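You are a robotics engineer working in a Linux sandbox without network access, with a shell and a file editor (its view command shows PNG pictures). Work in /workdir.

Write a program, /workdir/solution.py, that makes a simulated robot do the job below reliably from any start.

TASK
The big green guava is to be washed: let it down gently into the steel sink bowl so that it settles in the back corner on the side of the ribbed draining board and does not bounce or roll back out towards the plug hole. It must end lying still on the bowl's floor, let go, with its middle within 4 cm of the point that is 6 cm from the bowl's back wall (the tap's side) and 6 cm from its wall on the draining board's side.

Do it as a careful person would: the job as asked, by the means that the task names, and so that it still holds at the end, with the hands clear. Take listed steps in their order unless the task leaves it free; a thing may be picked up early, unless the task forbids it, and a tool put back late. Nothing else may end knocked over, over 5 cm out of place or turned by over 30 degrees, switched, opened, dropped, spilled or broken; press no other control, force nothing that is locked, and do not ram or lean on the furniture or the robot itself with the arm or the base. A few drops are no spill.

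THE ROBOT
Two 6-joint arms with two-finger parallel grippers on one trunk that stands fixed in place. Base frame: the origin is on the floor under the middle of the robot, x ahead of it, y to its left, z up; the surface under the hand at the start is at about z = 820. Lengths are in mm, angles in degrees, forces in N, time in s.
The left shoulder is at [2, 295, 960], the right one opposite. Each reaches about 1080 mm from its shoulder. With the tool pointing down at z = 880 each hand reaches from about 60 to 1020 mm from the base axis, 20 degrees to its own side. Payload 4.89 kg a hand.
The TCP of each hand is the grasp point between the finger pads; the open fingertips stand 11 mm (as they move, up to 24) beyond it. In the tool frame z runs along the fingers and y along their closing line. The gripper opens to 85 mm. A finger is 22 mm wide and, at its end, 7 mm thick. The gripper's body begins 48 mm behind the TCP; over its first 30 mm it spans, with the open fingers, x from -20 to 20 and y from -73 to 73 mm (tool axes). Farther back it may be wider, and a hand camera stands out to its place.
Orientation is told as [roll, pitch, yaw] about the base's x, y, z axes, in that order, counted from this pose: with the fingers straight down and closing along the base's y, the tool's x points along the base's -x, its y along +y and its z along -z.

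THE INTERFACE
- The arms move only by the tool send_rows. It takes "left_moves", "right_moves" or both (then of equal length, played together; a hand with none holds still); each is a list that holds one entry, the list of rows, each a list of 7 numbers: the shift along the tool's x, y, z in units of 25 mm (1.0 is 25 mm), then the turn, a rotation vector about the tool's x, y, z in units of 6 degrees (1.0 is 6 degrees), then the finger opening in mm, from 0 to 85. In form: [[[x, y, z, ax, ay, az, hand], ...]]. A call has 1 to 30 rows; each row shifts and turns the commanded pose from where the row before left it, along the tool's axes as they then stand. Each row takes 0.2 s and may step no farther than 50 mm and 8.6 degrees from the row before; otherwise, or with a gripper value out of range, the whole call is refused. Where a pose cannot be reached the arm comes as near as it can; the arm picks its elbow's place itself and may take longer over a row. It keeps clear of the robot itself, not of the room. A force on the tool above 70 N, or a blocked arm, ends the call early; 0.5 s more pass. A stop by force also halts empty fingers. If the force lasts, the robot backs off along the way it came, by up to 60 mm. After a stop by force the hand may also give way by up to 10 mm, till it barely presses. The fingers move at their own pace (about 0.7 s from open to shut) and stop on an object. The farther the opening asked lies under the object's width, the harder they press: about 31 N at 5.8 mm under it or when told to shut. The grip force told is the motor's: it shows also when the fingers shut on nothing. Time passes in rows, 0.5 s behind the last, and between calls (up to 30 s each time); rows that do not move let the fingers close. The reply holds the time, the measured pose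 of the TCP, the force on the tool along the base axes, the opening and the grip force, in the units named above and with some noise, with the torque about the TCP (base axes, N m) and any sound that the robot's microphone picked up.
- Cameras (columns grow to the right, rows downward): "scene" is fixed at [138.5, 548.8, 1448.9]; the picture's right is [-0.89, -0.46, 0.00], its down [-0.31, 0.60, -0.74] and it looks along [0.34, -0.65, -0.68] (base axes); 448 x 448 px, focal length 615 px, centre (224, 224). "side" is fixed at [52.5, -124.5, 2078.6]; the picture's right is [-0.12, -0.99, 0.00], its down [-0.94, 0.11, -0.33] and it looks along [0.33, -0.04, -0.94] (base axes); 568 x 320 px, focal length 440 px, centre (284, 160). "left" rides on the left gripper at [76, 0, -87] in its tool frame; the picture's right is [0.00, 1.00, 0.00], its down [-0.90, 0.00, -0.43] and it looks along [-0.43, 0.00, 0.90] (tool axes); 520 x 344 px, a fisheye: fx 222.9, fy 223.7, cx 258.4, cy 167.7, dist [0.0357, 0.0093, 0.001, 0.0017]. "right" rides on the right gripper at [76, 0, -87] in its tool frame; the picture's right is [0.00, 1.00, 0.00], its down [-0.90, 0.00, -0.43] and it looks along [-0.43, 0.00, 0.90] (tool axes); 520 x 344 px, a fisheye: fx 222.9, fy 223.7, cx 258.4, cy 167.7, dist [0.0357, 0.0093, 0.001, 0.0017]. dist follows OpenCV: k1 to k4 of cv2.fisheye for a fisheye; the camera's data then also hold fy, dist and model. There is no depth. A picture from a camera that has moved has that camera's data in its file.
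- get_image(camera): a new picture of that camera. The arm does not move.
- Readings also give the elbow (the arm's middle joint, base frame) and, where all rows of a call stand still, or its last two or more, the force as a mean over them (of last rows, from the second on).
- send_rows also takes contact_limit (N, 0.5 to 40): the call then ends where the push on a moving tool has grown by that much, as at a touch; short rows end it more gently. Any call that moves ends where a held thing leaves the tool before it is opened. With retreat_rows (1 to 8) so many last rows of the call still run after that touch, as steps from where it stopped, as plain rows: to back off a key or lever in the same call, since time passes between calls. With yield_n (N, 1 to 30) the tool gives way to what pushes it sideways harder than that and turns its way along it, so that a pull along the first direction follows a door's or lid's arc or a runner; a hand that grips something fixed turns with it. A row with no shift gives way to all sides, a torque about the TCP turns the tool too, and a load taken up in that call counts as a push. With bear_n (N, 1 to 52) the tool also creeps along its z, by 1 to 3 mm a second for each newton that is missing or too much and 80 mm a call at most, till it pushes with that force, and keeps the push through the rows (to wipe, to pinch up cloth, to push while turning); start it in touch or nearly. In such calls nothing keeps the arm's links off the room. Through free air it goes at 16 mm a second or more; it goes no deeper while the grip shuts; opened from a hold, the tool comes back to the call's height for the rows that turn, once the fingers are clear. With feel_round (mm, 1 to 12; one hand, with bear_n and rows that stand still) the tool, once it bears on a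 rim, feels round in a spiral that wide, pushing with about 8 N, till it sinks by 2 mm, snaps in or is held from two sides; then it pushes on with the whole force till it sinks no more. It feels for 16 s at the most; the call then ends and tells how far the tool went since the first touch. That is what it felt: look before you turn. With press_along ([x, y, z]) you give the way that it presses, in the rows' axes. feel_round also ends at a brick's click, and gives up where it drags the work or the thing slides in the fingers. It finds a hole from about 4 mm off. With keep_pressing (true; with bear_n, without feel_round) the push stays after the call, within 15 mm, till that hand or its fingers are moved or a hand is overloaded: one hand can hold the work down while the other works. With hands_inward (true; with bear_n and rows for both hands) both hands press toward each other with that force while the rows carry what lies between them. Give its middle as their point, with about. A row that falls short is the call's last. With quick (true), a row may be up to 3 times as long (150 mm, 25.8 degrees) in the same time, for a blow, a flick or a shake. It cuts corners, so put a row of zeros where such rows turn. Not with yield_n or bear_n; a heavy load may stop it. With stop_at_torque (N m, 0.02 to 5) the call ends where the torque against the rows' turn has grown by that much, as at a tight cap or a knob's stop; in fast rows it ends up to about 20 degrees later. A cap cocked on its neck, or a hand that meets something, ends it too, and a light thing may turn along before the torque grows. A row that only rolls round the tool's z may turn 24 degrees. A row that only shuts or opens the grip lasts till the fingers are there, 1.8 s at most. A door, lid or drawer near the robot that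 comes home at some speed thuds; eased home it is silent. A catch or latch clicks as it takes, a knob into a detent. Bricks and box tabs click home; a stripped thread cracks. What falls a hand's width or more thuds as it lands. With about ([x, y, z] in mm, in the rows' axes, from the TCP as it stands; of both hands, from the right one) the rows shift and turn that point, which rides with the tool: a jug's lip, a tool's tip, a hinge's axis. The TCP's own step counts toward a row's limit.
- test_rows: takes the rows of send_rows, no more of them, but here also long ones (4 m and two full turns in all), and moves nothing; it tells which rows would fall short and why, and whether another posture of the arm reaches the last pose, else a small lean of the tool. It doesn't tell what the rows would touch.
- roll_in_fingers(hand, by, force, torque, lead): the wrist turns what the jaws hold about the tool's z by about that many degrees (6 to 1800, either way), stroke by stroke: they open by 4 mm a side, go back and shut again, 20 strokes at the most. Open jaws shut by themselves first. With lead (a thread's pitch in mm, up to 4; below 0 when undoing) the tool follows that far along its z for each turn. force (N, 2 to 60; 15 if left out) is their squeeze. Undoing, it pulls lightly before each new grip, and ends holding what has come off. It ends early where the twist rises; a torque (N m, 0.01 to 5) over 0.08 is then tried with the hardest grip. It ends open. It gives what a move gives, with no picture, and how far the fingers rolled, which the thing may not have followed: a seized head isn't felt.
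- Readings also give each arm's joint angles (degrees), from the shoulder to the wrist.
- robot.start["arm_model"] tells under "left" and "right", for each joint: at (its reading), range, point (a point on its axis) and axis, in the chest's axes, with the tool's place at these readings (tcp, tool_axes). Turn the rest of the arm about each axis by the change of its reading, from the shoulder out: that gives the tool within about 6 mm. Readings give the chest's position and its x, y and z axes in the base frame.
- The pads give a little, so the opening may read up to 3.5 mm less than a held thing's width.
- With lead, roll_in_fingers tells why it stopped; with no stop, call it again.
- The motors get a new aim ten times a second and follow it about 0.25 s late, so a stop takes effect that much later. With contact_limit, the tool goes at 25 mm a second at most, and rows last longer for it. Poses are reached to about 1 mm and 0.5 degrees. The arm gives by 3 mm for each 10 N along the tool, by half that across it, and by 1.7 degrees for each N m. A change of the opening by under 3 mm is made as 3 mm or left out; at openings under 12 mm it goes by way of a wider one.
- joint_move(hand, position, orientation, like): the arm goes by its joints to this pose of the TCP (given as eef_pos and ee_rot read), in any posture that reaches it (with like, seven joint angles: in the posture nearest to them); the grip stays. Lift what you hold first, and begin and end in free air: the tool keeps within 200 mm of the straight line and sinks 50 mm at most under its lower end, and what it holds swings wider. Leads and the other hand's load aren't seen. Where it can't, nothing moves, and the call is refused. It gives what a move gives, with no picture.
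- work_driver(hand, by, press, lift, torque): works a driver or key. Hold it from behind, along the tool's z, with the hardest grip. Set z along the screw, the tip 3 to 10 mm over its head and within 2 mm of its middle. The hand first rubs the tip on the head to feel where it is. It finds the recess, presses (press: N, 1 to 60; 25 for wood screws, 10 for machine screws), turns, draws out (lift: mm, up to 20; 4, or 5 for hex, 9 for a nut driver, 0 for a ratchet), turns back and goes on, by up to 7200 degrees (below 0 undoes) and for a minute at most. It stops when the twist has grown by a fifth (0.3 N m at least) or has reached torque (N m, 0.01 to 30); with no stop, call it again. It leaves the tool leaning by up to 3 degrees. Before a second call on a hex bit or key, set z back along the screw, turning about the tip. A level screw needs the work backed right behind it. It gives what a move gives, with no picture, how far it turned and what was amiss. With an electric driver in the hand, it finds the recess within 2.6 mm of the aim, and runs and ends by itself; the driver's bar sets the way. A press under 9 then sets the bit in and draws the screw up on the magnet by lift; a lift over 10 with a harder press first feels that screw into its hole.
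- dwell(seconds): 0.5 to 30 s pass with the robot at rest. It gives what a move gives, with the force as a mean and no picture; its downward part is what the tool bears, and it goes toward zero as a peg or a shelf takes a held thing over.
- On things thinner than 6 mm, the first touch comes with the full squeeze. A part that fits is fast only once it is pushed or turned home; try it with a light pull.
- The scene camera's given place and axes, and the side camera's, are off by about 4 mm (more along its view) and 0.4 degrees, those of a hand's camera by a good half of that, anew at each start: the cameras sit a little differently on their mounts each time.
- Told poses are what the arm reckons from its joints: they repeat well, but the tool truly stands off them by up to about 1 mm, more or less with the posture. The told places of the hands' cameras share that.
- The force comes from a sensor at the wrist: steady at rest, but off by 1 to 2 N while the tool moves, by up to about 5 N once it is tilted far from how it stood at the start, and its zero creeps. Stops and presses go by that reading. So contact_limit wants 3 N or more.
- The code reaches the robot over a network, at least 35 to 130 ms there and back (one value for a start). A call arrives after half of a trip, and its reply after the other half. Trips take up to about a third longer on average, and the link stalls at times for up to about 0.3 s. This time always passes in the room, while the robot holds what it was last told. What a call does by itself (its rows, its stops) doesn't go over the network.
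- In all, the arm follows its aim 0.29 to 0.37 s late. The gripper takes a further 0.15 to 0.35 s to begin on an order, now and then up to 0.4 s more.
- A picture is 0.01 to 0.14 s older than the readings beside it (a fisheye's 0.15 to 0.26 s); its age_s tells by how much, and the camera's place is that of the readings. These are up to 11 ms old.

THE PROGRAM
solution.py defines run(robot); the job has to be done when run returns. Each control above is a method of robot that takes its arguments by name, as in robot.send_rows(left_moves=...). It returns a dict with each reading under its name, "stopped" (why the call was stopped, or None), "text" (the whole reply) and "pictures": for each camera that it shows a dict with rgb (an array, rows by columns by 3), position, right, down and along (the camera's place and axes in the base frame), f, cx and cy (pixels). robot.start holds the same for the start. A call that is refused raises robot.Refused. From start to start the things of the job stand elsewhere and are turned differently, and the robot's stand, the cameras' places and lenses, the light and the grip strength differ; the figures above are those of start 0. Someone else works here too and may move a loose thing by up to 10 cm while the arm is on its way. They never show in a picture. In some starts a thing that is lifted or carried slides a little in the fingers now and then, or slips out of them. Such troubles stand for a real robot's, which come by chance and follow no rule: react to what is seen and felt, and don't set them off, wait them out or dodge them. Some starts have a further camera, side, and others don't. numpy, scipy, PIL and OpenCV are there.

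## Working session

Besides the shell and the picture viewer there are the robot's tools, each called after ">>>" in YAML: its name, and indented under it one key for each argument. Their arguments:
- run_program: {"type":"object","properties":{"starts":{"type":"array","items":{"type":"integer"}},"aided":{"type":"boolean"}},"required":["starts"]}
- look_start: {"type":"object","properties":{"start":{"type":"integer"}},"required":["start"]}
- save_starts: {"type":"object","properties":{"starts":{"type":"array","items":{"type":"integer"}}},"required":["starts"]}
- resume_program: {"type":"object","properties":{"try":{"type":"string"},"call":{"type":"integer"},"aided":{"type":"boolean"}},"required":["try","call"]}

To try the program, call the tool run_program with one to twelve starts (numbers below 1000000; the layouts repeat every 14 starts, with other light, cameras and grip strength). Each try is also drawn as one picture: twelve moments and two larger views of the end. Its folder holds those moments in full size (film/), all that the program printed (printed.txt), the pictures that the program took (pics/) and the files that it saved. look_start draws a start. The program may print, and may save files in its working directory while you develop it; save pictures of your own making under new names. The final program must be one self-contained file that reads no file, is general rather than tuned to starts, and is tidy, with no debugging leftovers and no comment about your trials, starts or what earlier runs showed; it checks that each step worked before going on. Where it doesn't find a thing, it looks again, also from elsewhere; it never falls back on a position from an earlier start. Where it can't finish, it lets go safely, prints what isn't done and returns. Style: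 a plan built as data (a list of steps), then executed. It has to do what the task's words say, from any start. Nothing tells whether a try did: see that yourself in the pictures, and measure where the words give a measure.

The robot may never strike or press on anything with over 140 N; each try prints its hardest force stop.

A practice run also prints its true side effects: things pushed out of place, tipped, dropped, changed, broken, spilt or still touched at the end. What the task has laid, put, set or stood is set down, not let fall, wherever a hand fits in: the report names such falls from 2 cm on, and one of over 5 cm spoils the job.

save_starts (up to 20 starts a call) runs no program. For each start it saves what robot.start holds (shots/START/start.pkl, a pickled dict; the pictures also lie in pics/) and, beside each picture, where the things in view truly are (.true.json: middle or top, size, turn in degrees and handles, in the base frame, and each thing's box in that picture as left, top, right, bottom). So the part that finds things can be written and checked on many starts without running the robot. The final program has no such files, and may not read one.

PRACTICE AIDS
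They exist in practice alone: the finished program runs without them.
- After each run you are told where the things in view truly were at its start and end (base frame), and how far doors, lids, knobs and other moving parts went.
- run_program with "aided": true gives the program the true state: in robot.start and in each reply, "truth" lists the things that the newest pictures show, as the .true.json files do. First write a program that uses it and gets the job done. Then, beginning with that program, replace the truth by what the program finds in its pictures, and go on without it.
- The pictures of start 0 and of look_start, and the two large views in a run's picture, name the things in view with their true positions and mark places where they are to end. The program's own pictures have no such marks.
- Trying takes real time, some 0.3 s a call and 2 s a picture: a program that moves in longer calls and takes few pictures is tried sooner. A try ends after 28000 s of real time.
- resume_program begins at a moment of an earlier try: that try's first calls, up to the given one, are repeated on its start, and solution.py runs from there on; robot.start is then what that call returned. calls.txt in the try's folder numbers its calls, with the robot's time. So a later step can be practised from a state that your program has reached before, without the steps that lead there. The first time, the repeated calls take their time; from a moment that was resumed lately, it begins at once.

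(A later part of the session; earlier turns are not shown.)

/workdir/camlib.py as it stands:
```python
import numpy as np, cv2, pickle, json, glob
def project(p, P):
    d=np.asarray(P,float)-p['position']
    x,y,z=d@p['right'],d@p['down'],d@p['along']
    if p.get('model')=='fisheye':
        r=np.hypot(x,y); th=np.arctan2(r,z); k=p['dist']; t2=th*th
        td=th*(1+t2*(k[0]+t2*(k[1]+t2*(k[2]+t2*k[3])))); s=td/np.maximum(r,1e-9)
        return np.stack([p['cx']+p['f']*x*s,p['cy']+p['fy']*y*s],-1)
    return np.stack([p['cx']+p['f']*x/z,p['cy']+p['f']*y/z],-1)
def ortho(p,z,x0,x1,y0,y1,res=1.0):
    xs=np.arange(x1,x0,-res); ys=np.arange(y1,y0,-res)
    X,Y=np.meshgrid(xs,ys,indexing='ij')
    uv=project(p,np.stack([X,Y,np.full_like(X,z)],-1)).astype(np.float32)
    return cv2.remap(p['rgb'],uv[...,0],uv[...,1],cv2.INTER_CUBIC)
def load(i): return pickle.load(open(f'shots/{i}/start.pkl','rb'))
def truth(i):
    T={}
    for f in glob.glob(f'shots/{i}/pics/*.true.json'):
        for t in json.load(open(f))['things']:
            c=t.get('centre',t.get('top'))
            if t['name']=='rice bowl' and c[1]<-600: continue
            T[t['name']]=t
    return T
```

```bash
cd /workdir; grep -a PROBE runs/*_start4/printed.txt | cut -c1-220; python3 -c "
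from camlib import *
for i in range(34):
    T=truth(i); s=load(i); print(i,T['guava']['centre'],T['guava']['yaw'],T['sink bowl inside']['top'],T['sink bowl inside']['yaw'],s['left_eef_pos'],s['right_eef_pos'],len(s['pictures']),T['tap spout']['now'])
" | sed -n 14,40p
```

```text
PROBE 10 85 [ 123.2 -130.   691.8] [-1.2, -1.5, 0.5] [0.21, -0.06, 0.06] stopped in row 14 (right hand): the force on the tool changed by as much as was asked; the commanded pose now lies on the row's line, as far along 
PROBE 10 85 [  99.9 -152.3  692.2] [-0.2, -0.3, 0.2] [0.08, -0.01, -0.01] stopped in row 14 (right hand): the force on the tool changed by as much as was asked; the commanded pose now lies on the row's line, as far along
PROBE 10 74 [ 126.1 -129.4  692.4] [-1.6, -1.0, 0.0] [0.12, -0.16, 0.06] stopped in row 18 (right hand): the force on the tool changed by as much as was asked; the commanded pose now lies on the row's line, as far along 
PROBE 10 74 [  99.9 -155.7  692. ] [-0.8, 0.0, -0.7] [0.07, -0.11, -0.01] stopped in row 17 (right hand): the force on the tool changed by as much as was asked; the commanded pose now lies on the row's line, as far along
PROBE 15 85 [ 125.4 -130.   691.4] [-1.3, -1.1, 0.2] [0.14, -0.15, 0.05] stopped in row 17 (right hand): the force on the tool changed by as much as was asked; the commanded pose now lies on the row's line, as far along 
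PROBE 15 85 [ 100.2 -154.9  692. ] [-0.8, -0.5, 0.3] [0.16, -0.12, 0.01] stopped in row 16 (right hand): the force on the tool changed by as much as was asked; the commanded pose now lies on the row's line, as far along 
PROBE 15 74 [ 128.3 -130.3  691.2] [-1.6, -1.6, 0.8] [0.22, -0.13, 0.08] stopped in row 19 (right hand): the force on the tool changed by as much as was asked; the commanded pose now lies on the row's line, as far along 
PROBE 15 74 [ 100.7 -157.9  692.7] [-1.1, -1.0, -0.1] [0.16, -0.18, 0.05] stopped in row 18 (right hand): the force on the tool changed by as much as was asked; the commanded pose now lies on the row's line, as far along
PROBE 20 85 [ 128.2 -130.2  691.2] [-0.9, -2.2, 0.7] [0.31, -0.09, 0.11] stopped in row 18 (right hand): the force on the tool changed by as much as was asked; the commanded pose now lies on the row's line, as far along 
PROBE 20 85 [ 100.1 -157.9  692.1] [-1.2, -0.9, 0.3] [0.2, -0.17, 0.06] stopped in row 17 (right hand): the force on the tool changed by as much as was asked; the commanded pose now lies on the row's line, as far along a
PROBE 20 74 [ 130.6 -129.3  691.5] [-1.7, -2.0, 0.6] [0.25, -0.19, 0.11] stopped in row 19 (right hand): the force on the tool changed by as much as was asked; the commanded pose now lies on the row's line, as far along 
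PROBE 20 74 [ 100.6 -160.3  692. ] [-0.8, -0.4, -0.3] [0.13, -0.15, 0.06] stopped in row 20 (right hand): the force on the tool changed by as much as was asked; the commanded pose now lies on the row's line, as far along
PROBE finger y 85 [  59.3 -134.2  691.9] [-1.1, 1.1, 0.2] [-0.02, -0.13, 0.0] stopped in row 18 (right hand): the force on the tool changed by as much as was asked; the commanded pose now lies on the row's line, as far a
PROBE back box x 85 [ 129.4 -100.3  692.3] [-0.9, -0.2, -0.4] [0.01, -0.13, 0.0] stopped in row 22 (right hand): the force on the tool changed by as much as was asked; the commanded pose now lies on the row's line, as fa
PROBE camera x 85 [-87.2 -99.7 692.1] [0.1, -0.7, 0.4] [0.1, 0.01, 0.0] stopped in row 27 (right hand): the force on the tool changed by as much as was asked; the commanded pose now lies on the row's line, as far along a
PROBE floor 85 [ 60.2 -99.8 660.8] [-0.6, 0.0, 0.8] [-0.02, -0.11, 0.01] stopped in row 16 (right hand): the force on the tool changed by as much as was asked; the commanded pose now lies on the row's line, as far along 
PROBE floor 85 [ 100.6 -130.5  660.9] [-0.2, -0.7, 1.2] [0.08, -0.03, 0.02] stopped in row 15 (right hand): the force on the tool changed by as much as was asked; the commanded pose now lies on the row's line, as far alo
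13 [509.0, -310.0, 853.0] 3.0 [510.0, 21.0, 650.0] -90.0 [474.1, -6.1, 1107.9] [543.5, -482.6, 1075.8] 4 0.0
14 [430.0, -247.0, 853.0] 179.0 [510.0, 71.0, 650.0] -90.0 [473.7, 25.4, 1000.5] [497.7, -515.8, 1018.7] 4 0.0
15 [417.0, -248.0, 853.0] 1.0 [510.0, 71.0, 650.0] -90.0 [466.7, 80.8, 1055.2] [587.4, -522.7, 1090.5] 4 0.0
16 [467.0, -288.0, 853.0] -88.0 [510.0, 21.0, 650.0] -90.0 [473.7, -24.2, 1099.7] [555.4, -575.9, 1069.2] 4 0.0
17 [384.0, -311.0, 853.0] 91.0 [510.0, 21.0, 650.0] -90.0 [473.9, -15.2, 1106.0] [552.3, -567.7, 1097.9] 4 0.0
18 [374.0, -191.0, 853.0] -91.0 [510.0, 120.0, 650.0] -90.0 [467.3, 82.1, 1064.2] [574.9, -426.9, 1098.7] 4 0.0
19 [569.0, -311.0, 853.0] 2.0 [560.0, 21.0, 650.0] -90.0 [554.4, 78.3, 1050.6] [421.9, -426.2, 1093.1] 4 0.0
20 [506.0, -292.0, 853.0] 86.0 [560.0, 21.0, 650.0] -90.0 [560.2, -10.0, 1066.4] [455.0, -388.2, 1067.9] 4 0.0
21 [499.0, -259.0, 853.0] -88.0 [510.0, 71.0, 650.0] -90.0 [466.0, 90.4, 1068.0] [534.2, -405.2, 1093.7] 4 0.0
22 [410.0, -161.0, 853.0] -86.0 [560.0, 121.0, 650.0] -90.0 [540.5, 148.0, 1047.4] [647.0, -371.4, 1074.2] 3 0.0
23 [494.0, -222.0, 853.0] 85.0 [560.0, 71.0, 650.0] -90.0 [548.3, 117.0, 1064.4] [535.5, -342.8, 1102.2] 4 0.0
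24 [589.0, -150.0, 853.0] 1.0 [560.0, 120.0, 650.0] -90.0 [534.2, 171.2, 1069.7] [536.3, -297.4, 1089.5] 4 0.0
25 [363.0, -270.0, 853.0] -180.0 [510.0, 71.0, 650.0] -90.0 [474.1, -13.3, 1107.2] [598.7, -537.1, 1073.1] 4 0.0
26 [659.0, -247.0, 853.0] 178.0 [560.0, 71.0, 650.0] -90.0 [549.2, 112.2, 1060.8] [527.4, -415.3, 1044.1] 4 0.0
27 [509.0, -310.0, 853.0] 3.0 [510.0, 21.0, 650.0] -90.0 [474.0, -14.2, 1108.1] [533.4, -496.5, 1074.0] 4 0.0
28 [430.0, -247.0, 853.0] 179.0 [510.0, 71.0, 650.0] -90.0 [472.3, 46.1, 1108.6] [492.3, -445.1, 1091.5] 4 0.0
29 [417.0, -248.0, 853.0] 1.0 [510.0, 71.0, 650.0] -90.0 [466.7, 84.8, 1063.2] [436.2, -456.4, 1106.0] 4 0.0
30 [467.0, -288.0, 853.0] -88.0 [510.0, 21.0, 650.0] -90.0 [474.3, 11.4, 1108.1] [597.5, -492.9, 1077.5] 4 0.0
31 [384.0, -311.0, 853.0] 91.0 [510.0, 21.0, 650.0] -90.0 [471.9, -47.5, 1108.0] [485.2, -566.1, 1082.1] 4 0.0
32 [374.0, -191.0, 853.0] -91.0 [510.0, 120.0, 650.0] -90.0 [472.4, 39.6, 1106.0] [663.8, -434.9, 1082.0] 4 0.0
33 [569.0, -311.0, 853.0] 2.0 [560.0, 21.0, 650.0] -90.0 [557.0, 64.9, 1070.6] [484.7, -519.7, 1031.1] 4 0.0
```

```bash
cd /workdir; cat > sinkfit.py <<'E'
import numpy as np, cv2, itertools, time
from camlib import *
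RIM_HALF=np.array([185.,215.]); FLOOR_HALF=np.array([172.,201.5]); DEPTH=170.; CORNER=45.
def sample(img,uv):
    sh=uv.shape[:-1]; uv=uv.reshape(-1,2).astype(np.float32); n=len(uv)
    uv=np.pad(uv,((0,-n%1024),(0,0))).reshape(-1,1024,2)
    out=cv2.remap(img,uv,None,cv2.INTER_LINEAR,borderMode=cv2.BORDER_CONSTANT,borderValue=(np.nan,)*4)
    return out.reshape(-1,*img.shape[2:])[:n].reshape(*sh,*img.shape[2:])
def outline(rings,n=12):
    P=[];N=[]
    t=np.linspace(-1,1,n)
    for half,z in rings:
        for ax in (0,1):
            for s in (-1,1):
                p=np.zeros((n,3)); p[:,ax]=s*half[ax]; p[:,1-ax]=t*(half[1-ax]-CORNER); p[:,2]=z
                nn=np.zeros((n,3)); nn[:,ax]=s; P.append(p); N.append(nn)
    return np.array(P),np.array(N)
def score(pics,poses,reach,rings):
    P,N=outline(rings)
    c,s=np.cos(np.radians(poses[:,3])),np.sin(np.radians(poses[:,3]))
    R=np.zeros((len(poses),3,3)); R[:,0,0]=R[:,1,1]=c; R[:,1,0]=s; R[:,0,1]=-s; R[:,2,2]=1
    pts=np.stack([P-reach*N,P,P+reach*N])
    W=(pts.reshape(-1,3)@R.transpose(0,2,1)+poses[:,None,:3])
    tot=0
    for p in pics:
        v=sample(p['log'],project(p,W)).reshape(len(poses),3,len(P),-1,4)
        d=np.nan_to_num(np.diff(v,axis=1)).mean(-1)
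        tot=tot+np.sqrt(np.hypot(d[:,0],d[:,1])).mean(-1)
    return tot/len(pics)
def prep(p):
    p=dict(p); p['log']=np.log(cv2.GaussianBlur(p['rgb'].astype(np.float32).mean(2),(0,0),0.8)+15); return p
RINGS=[(RIM_HALF,0),(FLOOR_HALF,-DEPTH)]
def grid(c,span,step): return np.array(list(itertools.product(*[np.arange(-a,a+1e-6,b) for a,b in zip(span,step)])))+c
def fit(pics,rings=RINGS,best=None):
    if best is None:
        g=grid([530,70,822,0],[160,200,0,12],[8,8,1,4]); sc=score(pics[:1],g,9,rings).mean(1); best=g[sc.argmax()]
        far=np.linalg.norm(g[:,:2]-best[:2],axis=1)>40; ratio=sc.max()/sc[far].max()
    else: ratio=0
    for span,step,reach in (([8,8,16,3],[4,4,8,1],6),([4,4,8,1],[2,2,4,.5],4),([2,2,4,.5],[.67,.67,2,.25],3)):
        g=grid(best,span,step); sc=score(pics,g,reach,rings); k=sc.mean(1).argmax(); best=g[k]
    return best,sc[k],ratio
if __name__=='__main__':
    np.set_printoptions(precision=2,suppress=True,linewidth=200)
    E=[]
    for i in range(34):
        s=load(i); c=np.array(truth(i)['sink bowl inside']['top']); t=time.time()
        b,sc,r=fit([prep(s['pictures']['left'])]); e=b-[c[0],c[1],822,0]; E.append(e)
        print(i,e,sc,round(sc.mean(),2),round(r,2),round(time.time()-t,1))
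    print(np.mean(E,0),np.std(E,0))
E
python3 sinkfit.py
cat > m2.py <<'E'
from camlib import *
ims=[]
for i,cam in ((1,'scene'),(12,'scene'),(3,'side'),(9,'scene')):
    p=load(i)['pictures'][cam]; c=np.r_[truth(i)['sink bowl inside']['top'][:2],0]
    im=cv2.resize(p['rgb'][:,:,::-1],None,fx=2,fy=2,interpolation=cv2.INTER_CUBIC)
    a=np.linspace(0,np.pi,9)
    pts=[[235,0,z] for z in (822,900,980)]+[[140+95*np.cos(t),0,1060+95*np.sin(t)] for t in a]+[[45,0,1030],[235,-46,872],[235,-65,958]]
    for uv in project(p,np.array(pts)+c): cv2.circle(im,tuple(int(2*x+.5) for x in uv),3,(0,0,255),-1)
    ims.append(im[:560,:450] if cam=='scene' else im[:560,680:1130])
cv2.imwrite('a.png',np.hstack(ims))
E
python3 m2.py
```

```text
0 [  4.01  -0.99 -10.     0.  ] [0.71 0.47 0.61 0.55 0.37 0.34 0.5  0.48] 0.5 1.22 0.7
1 [ 0.    1.01 -4.   -0.25] [0.75 0.47 0.63 0.57 0.5  0.5  0.56 0.33] 0.54 1.27 0.3
2 [ 3.34 -3.66 -8.   -0.25] [0.72 0.46 0.52 0.51 0.44 0.37 0.44 0.41] 0.48 1.18 0.3
3 [-1.99  1.01 -6.    0.  ] [0.73 0.47 0.65 0.56 0.49 0.32 0.56 0.43] 0.53 1.36 0.3
4 [ 0.01 -1.99 -4.    0.  ] [0.76 0.44 0.64 0.52 0.48 0.52 0.6  0.47] 0.55 1.22 0.3
5 [-1.32 -4.32 -6.    0.25] [0.84 0.56 0.55 0.52 0.51 0.35 0.51 0.38] 0.53 1.28 0.3
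6 [  5.35  -0.32 -10.     0.  ] [0.8  0.5  0.48 0.55 0.51 0.43 0.51 0.37] 0.52 1.25 0.4
7 [ 0.68 -3.66 -6.    0.25] [0.74 0.46 0.61 0.51 0.49 0.49 0.55 0.28] 0.52 1.15 0.3
8 [-1.32  3.01 -2.   -0.25] [0.75 0.46 0.62 0.51 0.44 0.41 0.55 0.43] 0.52 1.21 0.3
9 [ 0.01  1.01 -6.   -0.25] [0.55 0.44 0.49 0.49 0.36 0.5  0.41 0.37] 0.45 1.21 0.3
10 [-0.66  5.35 -2.   -0.5 ] [0.59 0.53 0.53 0.53 0.4  0.65 0.48 0.42] 0.52 1.2 0.3
11 [ 5.35  2.34 -2.   -0.25] [0.74 0.41 0.55 0.46 0.47 0.51 0.53 0.4 ] 0.51 1.14 0.3
12 [-0.66 -0.32 -2.    0.25] [0.78 0.41 0.48 0.48 0.49 0.3  0.42 0.34] 0.46 1.2 0.3
13 [-5.32 -2.32  0.   -0.25] [0.67 0.45 0.51 0.44 0.43 0.34 0.44 0.36] 0.46 1.27 0.5
14 [ 2.    0.35 -6.    0.25] [0.78 0.44 0.52 0.56 0.43 0.39 0.48 0.38] 0.5 1.19 0.3
15 [-1.99 -2.32  0.    0.  ] [0.79 0.5  0.54 0.51 0.5  0.36 0.47 0.43] 0.51 1.23 0.3
16 [-1.32 -0.99 -6.   -0.25] [0.79 0.46 0.49 0.53 0.5  0.49 0.5  0.38] 0.52 1.18 0.3
17 [-1.99 -1.66  0.    0.  ] [0.79 0.48 0.51 0.5  0.5  0.61 0.48 0.4 ] 0.53 1.23 0.3
18 [-2.66  1.34 -4.    0.  ] [0.75 0.5  0.57 0.51 0.49 0.44 0.5  0.39] 0.52 1.19 0.3
19 [ 0.   -2.32 -2.    0.  ] [0.3  0.55 0.51 0.55 0.48 0.6  0.43 0.45] 0.48 1.17 0.4
20 [-2.66  0.34 -4.   -0.25] [0.31 0.49 0.5  0.46 0.44 0.44 0.45 0.35] 0.43 1.14 0.3
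21 [ 0.68 -0.99 -4.    0.25] [0.78 0.44 0.5  0.46 0.47 0.47 0.45 0.42] 0.5 1.2 0.3
22 [ 0.   -3.65  0.   -0.5 ] [0.78 0.44 0.54 0.55 0.42 0.6  0.47 0.44] 0.53 1.21 0.3
23 [-3.32 -0.99 -4.    0.  ] [0.64 0.49 0.51 0.49 0.4  0.26 0.4  0.39] 0.45 1.1 0.3
24 [-1.32 -3.32  2.    0.25] [0.8  0.43 0.48 0.51 0.47 0.56 0.42 0.42] 0.51 1.16 0.3
25 [-3.32  2.34 -2.   -0.25] [0.78 0.45 0.56 0.53 0.5  0.47 0.57 0.37] 0.53 1.17 0.3
26 [ 0.67 -0.99 -6.    0.5 ] [0.72 0.42 0.49 0.49 0.48 0.36 0.43 0.41] 0.48 1.22 0.3
27 [ 5.35 -1.66 -6.    0.25] [0.68 0.41 0.61 0.49 0.38 0.25 0.54 0.32] 0.46 1.21 0.5
28 [ 2.67 -2.32 -4.   -0.25] [0.76 0.46 0.59 0.54 0.42 0.39 0.51 0.4 ] 0.51 1.26 0.3
29 [-0.65 -0.33  0.    0.25] [0.76 0.47 0.5  0.44 0.47 0.58 0.44 0.41] 0.51 1.24 0.3
30 [-0.66 -0.99 -8.    0.  ] [0.72 0.41 0.52 0.47 0.46 0.44 0.46 0.35] 0.48 1.29 0.3
31 [ 0.01 -1.66 -4.   -0.25] [0.74 0.41 0.52 0.48 0.42 0.42 0.49 0.36] 0.48 1.15 0.3
32 [-1.99  1.34  2.    0.5 ] [0.76 0.5  0.6  0.48 0.45 0.49 0.54 0.37] 0.52 1.2 0.3
33 [ 1.34 -3.65 -6.    0.  ] [0.44 0.45 0.52 0.61 0.46 0.53 0.51 0.46] 0.5 1.19 0.3
[-0.05 -0.76 -3.82 -0.02] [2.52 2.16 3.04 0.25]
```

View /workdir/a.png

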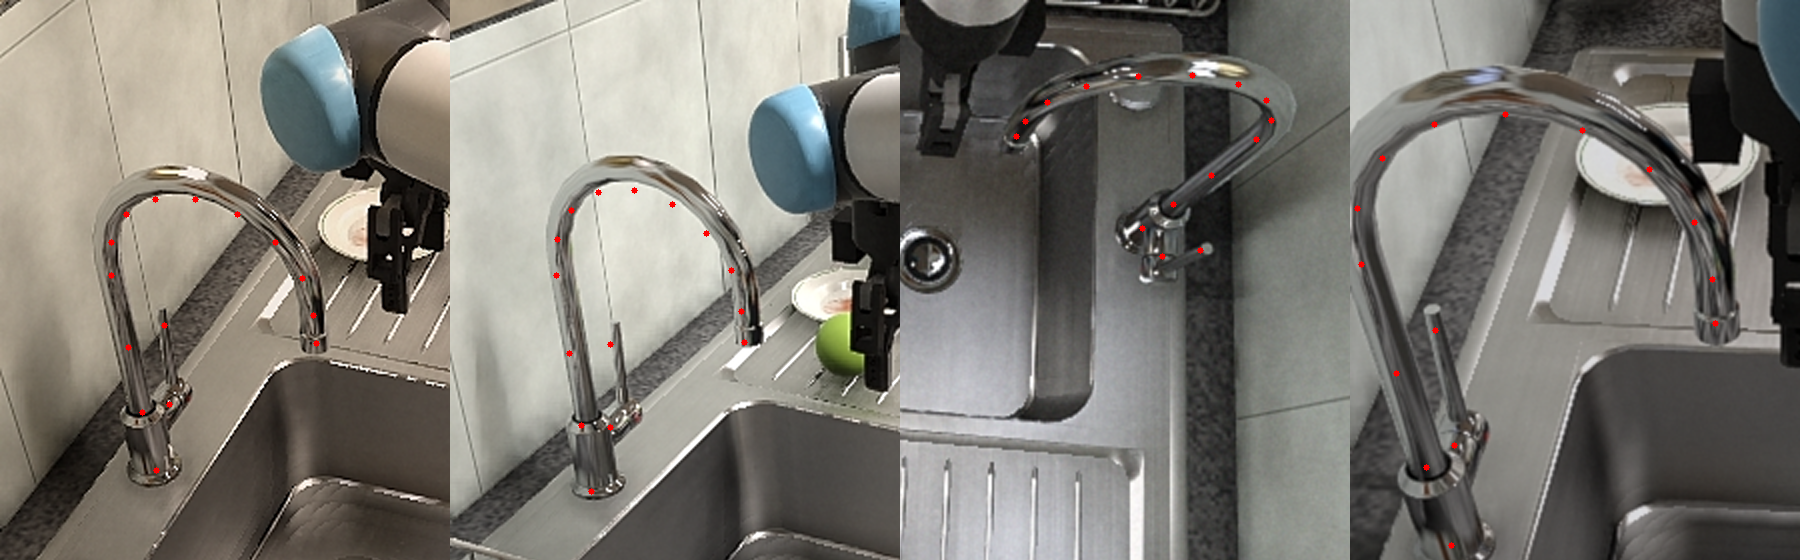

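```bash
cd /workdir; cat > m3.py <<'E'
from sinkfit import *
np.set_printoptions(precision=2,suppress=True,linewidth=220)
P,N=outline(RINGS,24); offs=np.arange(-12,12.1,1.)
acc=[];prof=[]
for i in range(34):
    s=load(i); c=np.r_[truth(i)['sink bowl inside']['top'][:2],822]; p=prep(s['pictures']['left'])
    v=np.array([sample(p['log'],project(p,P+c+o*N)) for o in offs])
    prof.append(np.nanmean(v,2).T)
prof=np.array(prof); print(offs)
for k in range(8): print(k,np.nanmean(np.abs(np.diff(prof[:,k],axis=1)),0)*10)
crops=[]
for i in range(34):
    s=load(i); g=np.array(truth(i)['guava']['centre']); out=[]
    for cam in ('left','right','scene'):
        p=s['pictures'][cam]; u,v=project(p,g); rgb=p['rgb'].astype(float)
        if not(10<v<330 and 10<u<500): continue
        m=(rgb[...,1]>50)&(rgb[...,1]<230); wb=np.median(rgb[m]/rgb[m][:,1:2],0)
        q=rgb[int(v)-9:int(v)+10,int(u)-9:int(u)+10].reshape(-1,3)/wb; r,G,b=np.median(q,0)
        out.append((cam,wb[[0,2]].round(2).tolist(),int(G),round((G-b)/(G+b),2),round((G-r)/(G+r),2)))
    print(i,*[' '.join(map(str,o)) for o in out],sep=' | ')
    if i<14:
        im=ortho(s['pictures']['right' if i not in(0,4,12,11) else 'left'],853,g[0]-55,g[0]+55,g[1]-55,g[1]+55,0.5)[:,:,::-1].copy(); crops.append(im)
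cv2.imwrite('a.png',np.vstack([np.hstack(crops[:7]),np.hstack(crops[7:])]))
E
python3 m3.py 2>/dev/null
```

```text
[-12. -11. -10.  -9.  -8.  -7.  -6.  -5.  -4.  -3.  -2.  -1.   0.   1.   2.   3.   4.   5.   6.   7.   8.   9.  10.  11.  12.]
0 [0.16 0.17 0.2  0.22 0.25 0.35 0.48 0.66 0.82 1.01 1.24 1.35 1.22 0.91 0.6  0.45 0.39 0.3  0.22 0.17 0.11 0.1  0.1  0.07]
1 [0.1  0.16 0.21 0.3  0.37 0.44 0.47 0.48 0.46 0.43 0.37 0.29 0.24 0.19 0.15 0.15 0.15 0.14 0.12 0.09 0.08 0.06 0.05 0.03]
2 [0.03 0.03 0.04 0.08 0.14 0.22 0.32 0.41 0.49 0.55 0.6  0.64 0.65 0.62 0.56 0.48 0.39 0.3  0.24 0.19 0.14 0.11 0.08 0.06]
3 [0.07 0.11 0.16 0.22 0.3  0.38 0.46 0.49 0.51 0.46 0.41 0.38 0.33 0.3  0.27 0.23 0.18 0.14 0.1  0.07 0.05 0.04 0.03 0.02]
4 [0.13 0.13 0.13 0.14 0.16 0.18 0.22 0.25 0.27 0.31 0.39 0.47 0.47 0.41 0.31 0.22 0.17 0.12 0.09 0.07 0.07 0.07 0.07 0.08]
5 [0.18 0.22 0.25 0.27 0.23 0.24 0.23 0.31 0.4  0.47 0.47 0.46 0.43 0.29 0.2  0.17 0.18 0.19 0.17 0.11 0.07 0.06 0.04 0.02]
6 [0.11 0.13 0.14 0.17 0.21 0.26 0.33 0.39 0.44 0.49 0.51 0.5  0.46 0.4  0.34 0.29 0.23 0.16 0.12 0.1  0.09 0.1  0.1  0.1 ]
7 [0.09 0.11 0.13 0.13 0.14 0.16 0.19 0.25 0.31 0.37 0.38 0.35 0.31 0.25 0.19 0.16 0.13 0.11 0.1  0.09 0.09 0.09 0.09 0.09]
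0 | left [1.07, 0.9] 168 0.4 0.1 | scene [1.02, 0.92] 113 0.47 0.11
1 | left [1.06, 0.94] 194 0.35 0.09 | right [1.06, 0.92] 174 0.39 0.09 | scene [1.11, 0.89] 154 0.42 0.1
2 | left [0.98, 0.96] 179 0.37 0.09 | right [1.01, 0.94] 163 0.41 0.1 | scene [1.01, 0.96] 153 0.42 0.11
3 | left [0.99, 1.01] 152 0.36 0.09 | right [1.0, 0.96] 144 0.37 0.1 | scene [1.0, 0.97] 96 0.44 0.12
4 | left [1.12, 0.9] 208 0.35 0.09 | scene [1.05, 0.93] 182 0.4 0.09
5 | left [1.02, 0.9] 163 0.43 0.1 | right [1.03, 0.9] 212 0.35 0.09 | scene [1.02, 0.9] 104 0.47 0.12
6 | left [1.0, 0.95] 169 0.36 0.09 | right [1.06, 0.92] 198 0.37 0.09 | scene [1.01, 0.94] 230 -0.01 0.0
7 | left [0.99, 0.97] 200 0.37 0.09 | right [1.0, 0.9] 219 0.37 0.09 | scene [0.98, 0.93] 168 0.35 0.09
8 | left [1.07, 0.94] 154 0.39 0.1 | right [0.97, 0.95] 163 0.4 0.1 | scene [1.04, 0.95] 146 0.4 0.1
9 | left [1.01, 0.97] 220 0.36 0.09 | right [1.03, 0.96] 231 0.34 0.09 | scene [1.03, 0.97] 146 0.4 0.1
10 | left [1.06, 0.84] 150 0.43 0.1 | right [1.09, 0.85] 169 0.36 0.09 | scene [1.09, 0.84] 111 0.48 0.12
11 | left [1.02, 0.92] 170 0.39 0.1 | right [1.04, 0.89] 159 0.4 0.1 | scene [1.05, 0.88] 140 0.44 0.11
12 | left [1.01, 0.98] 229 0.36 0.09 | right [1.0, 0.98] 222 0.32 0.09 | scene [1.03, 0.94] 124 0.41 0.1
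13 | left [1.04, 0.9] 155 0.43 0.11 | right [1.02, 0.89] 152 0.38 0.09 | scene [1.02, 0.89] 122 0.46 0.12
14 | left [1.02, 0.96] 169 0.38 0.1 | right [1.01, 0.93] 178 0.39 0.1 | scene [1.01, 0.92] 166 0.42 0.11
15 | left [0.96, 0.98] 161 0.39 0.1 | right [0.99, 0.95] 162 0.4 0.1 | scene [0.95, 0.97] 152 0.42 0.11
16 | left [0.98, 1.01] 185 0.37 0.09 | right [0.9, 1.05] 149 0.4 0.1 | scene [0.98, 1.01] 153 0.37 0.1
17 | left [1.11, 0.85] 144 0.44 0.1 | right [1.07, 0.86] 157 0.45 0.1 | scene [1.08, 0.86] 123 0.46 0.11
18 | left [1.01, 0.91] 165 0.4 0.1 | scene [1.02, 0.91] 136 0.45 0.11
19 | left [1.03, 0.91] 144 0.43 0.1 | right [1.03, 0.93] 215 0.35 0.09 | scene [1.01, 0.92] 134 0.44 0.11
20 | left [1.01, 0.96] 168 0.4 0.1 | right [0.96, 0.99] 217 0.34 0.09 | scene [1.01, 0.97] 144 0.41 0.11
21 | left [1.05, 0.93] 179 0.38 0.1 | right [1.06, 0.92] 183 0.35 0.09 | scene [1.02, 0.94] 132 0.44 0.11
22 | left [1.08, 0.91] 152 0.4 0.1 | scene [1.0, 0.96] 193 0.4 0.09
23 | left [1.0, 1.0] 172 0.37 0.1 | right [1.0, 1.02] 190 0.35 0.09 | scene [1.01, 1.02] 194 0.36 0.09
24 | left [1.05, 0.88] 180 0.4 0.09 | right [1.03, 0.88] 221 0.33 0.09 | scene [1.15, 0.84] 129 0.44 0.1
25 | left [1.02, 0.95] 197 0.36 0.09 | scene [0.99, 0.98] 153 0.41 0.1
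26 | left [1.0, 0.93] 203 0.38 0.09 | right [0.99, 0.93] 184 0.31 0.09 | scene [1.02, 0.91] 210 0.34 0.08
27 | left [1.02, 0.96] 205 0.38 0.1 | right [1.02, 0.96] 200 0.35 0.09 | scene [1.03, 0.94] 165 0.39 0.1
28 | left [1.07, 0.91] 176 0.38 0.09 | right [1.05, 0.91] 182 0.36 0.09 | scene [1.06, 0.92] 176 0.39 0.1
29 | left [1.09, 0.93] 187 0.38 0.1 | right [1.02, 0.95] 171 0.36 0.09 | scene [1.05, 0.92] 172 0.38 0.09
30 | left [1.05, 0.9] 238 0.34 0.08 | right [1.02, 0.89] 211 0.37 0.09 | scene [1.1, 0.87] 126 0.45 0.11
31 | left [1.02, 0.95] 156 0.39 0.1 | right [1.06, 0.94] 167 0.38 0.1 | scene [1.03, 0.97] 123 0.41 0.1
32 | left [1.06, 0.91] 196 0.38 0.1 | scene [1.05, 0.92] 137 0.44 0.11
33 | left [1.08, 0.88] 131 0.45 0.1 | right [1.04, 0.89] 174 0.38 0.1 | scene [1.07, 0.87] 122 0.45 0.11
```

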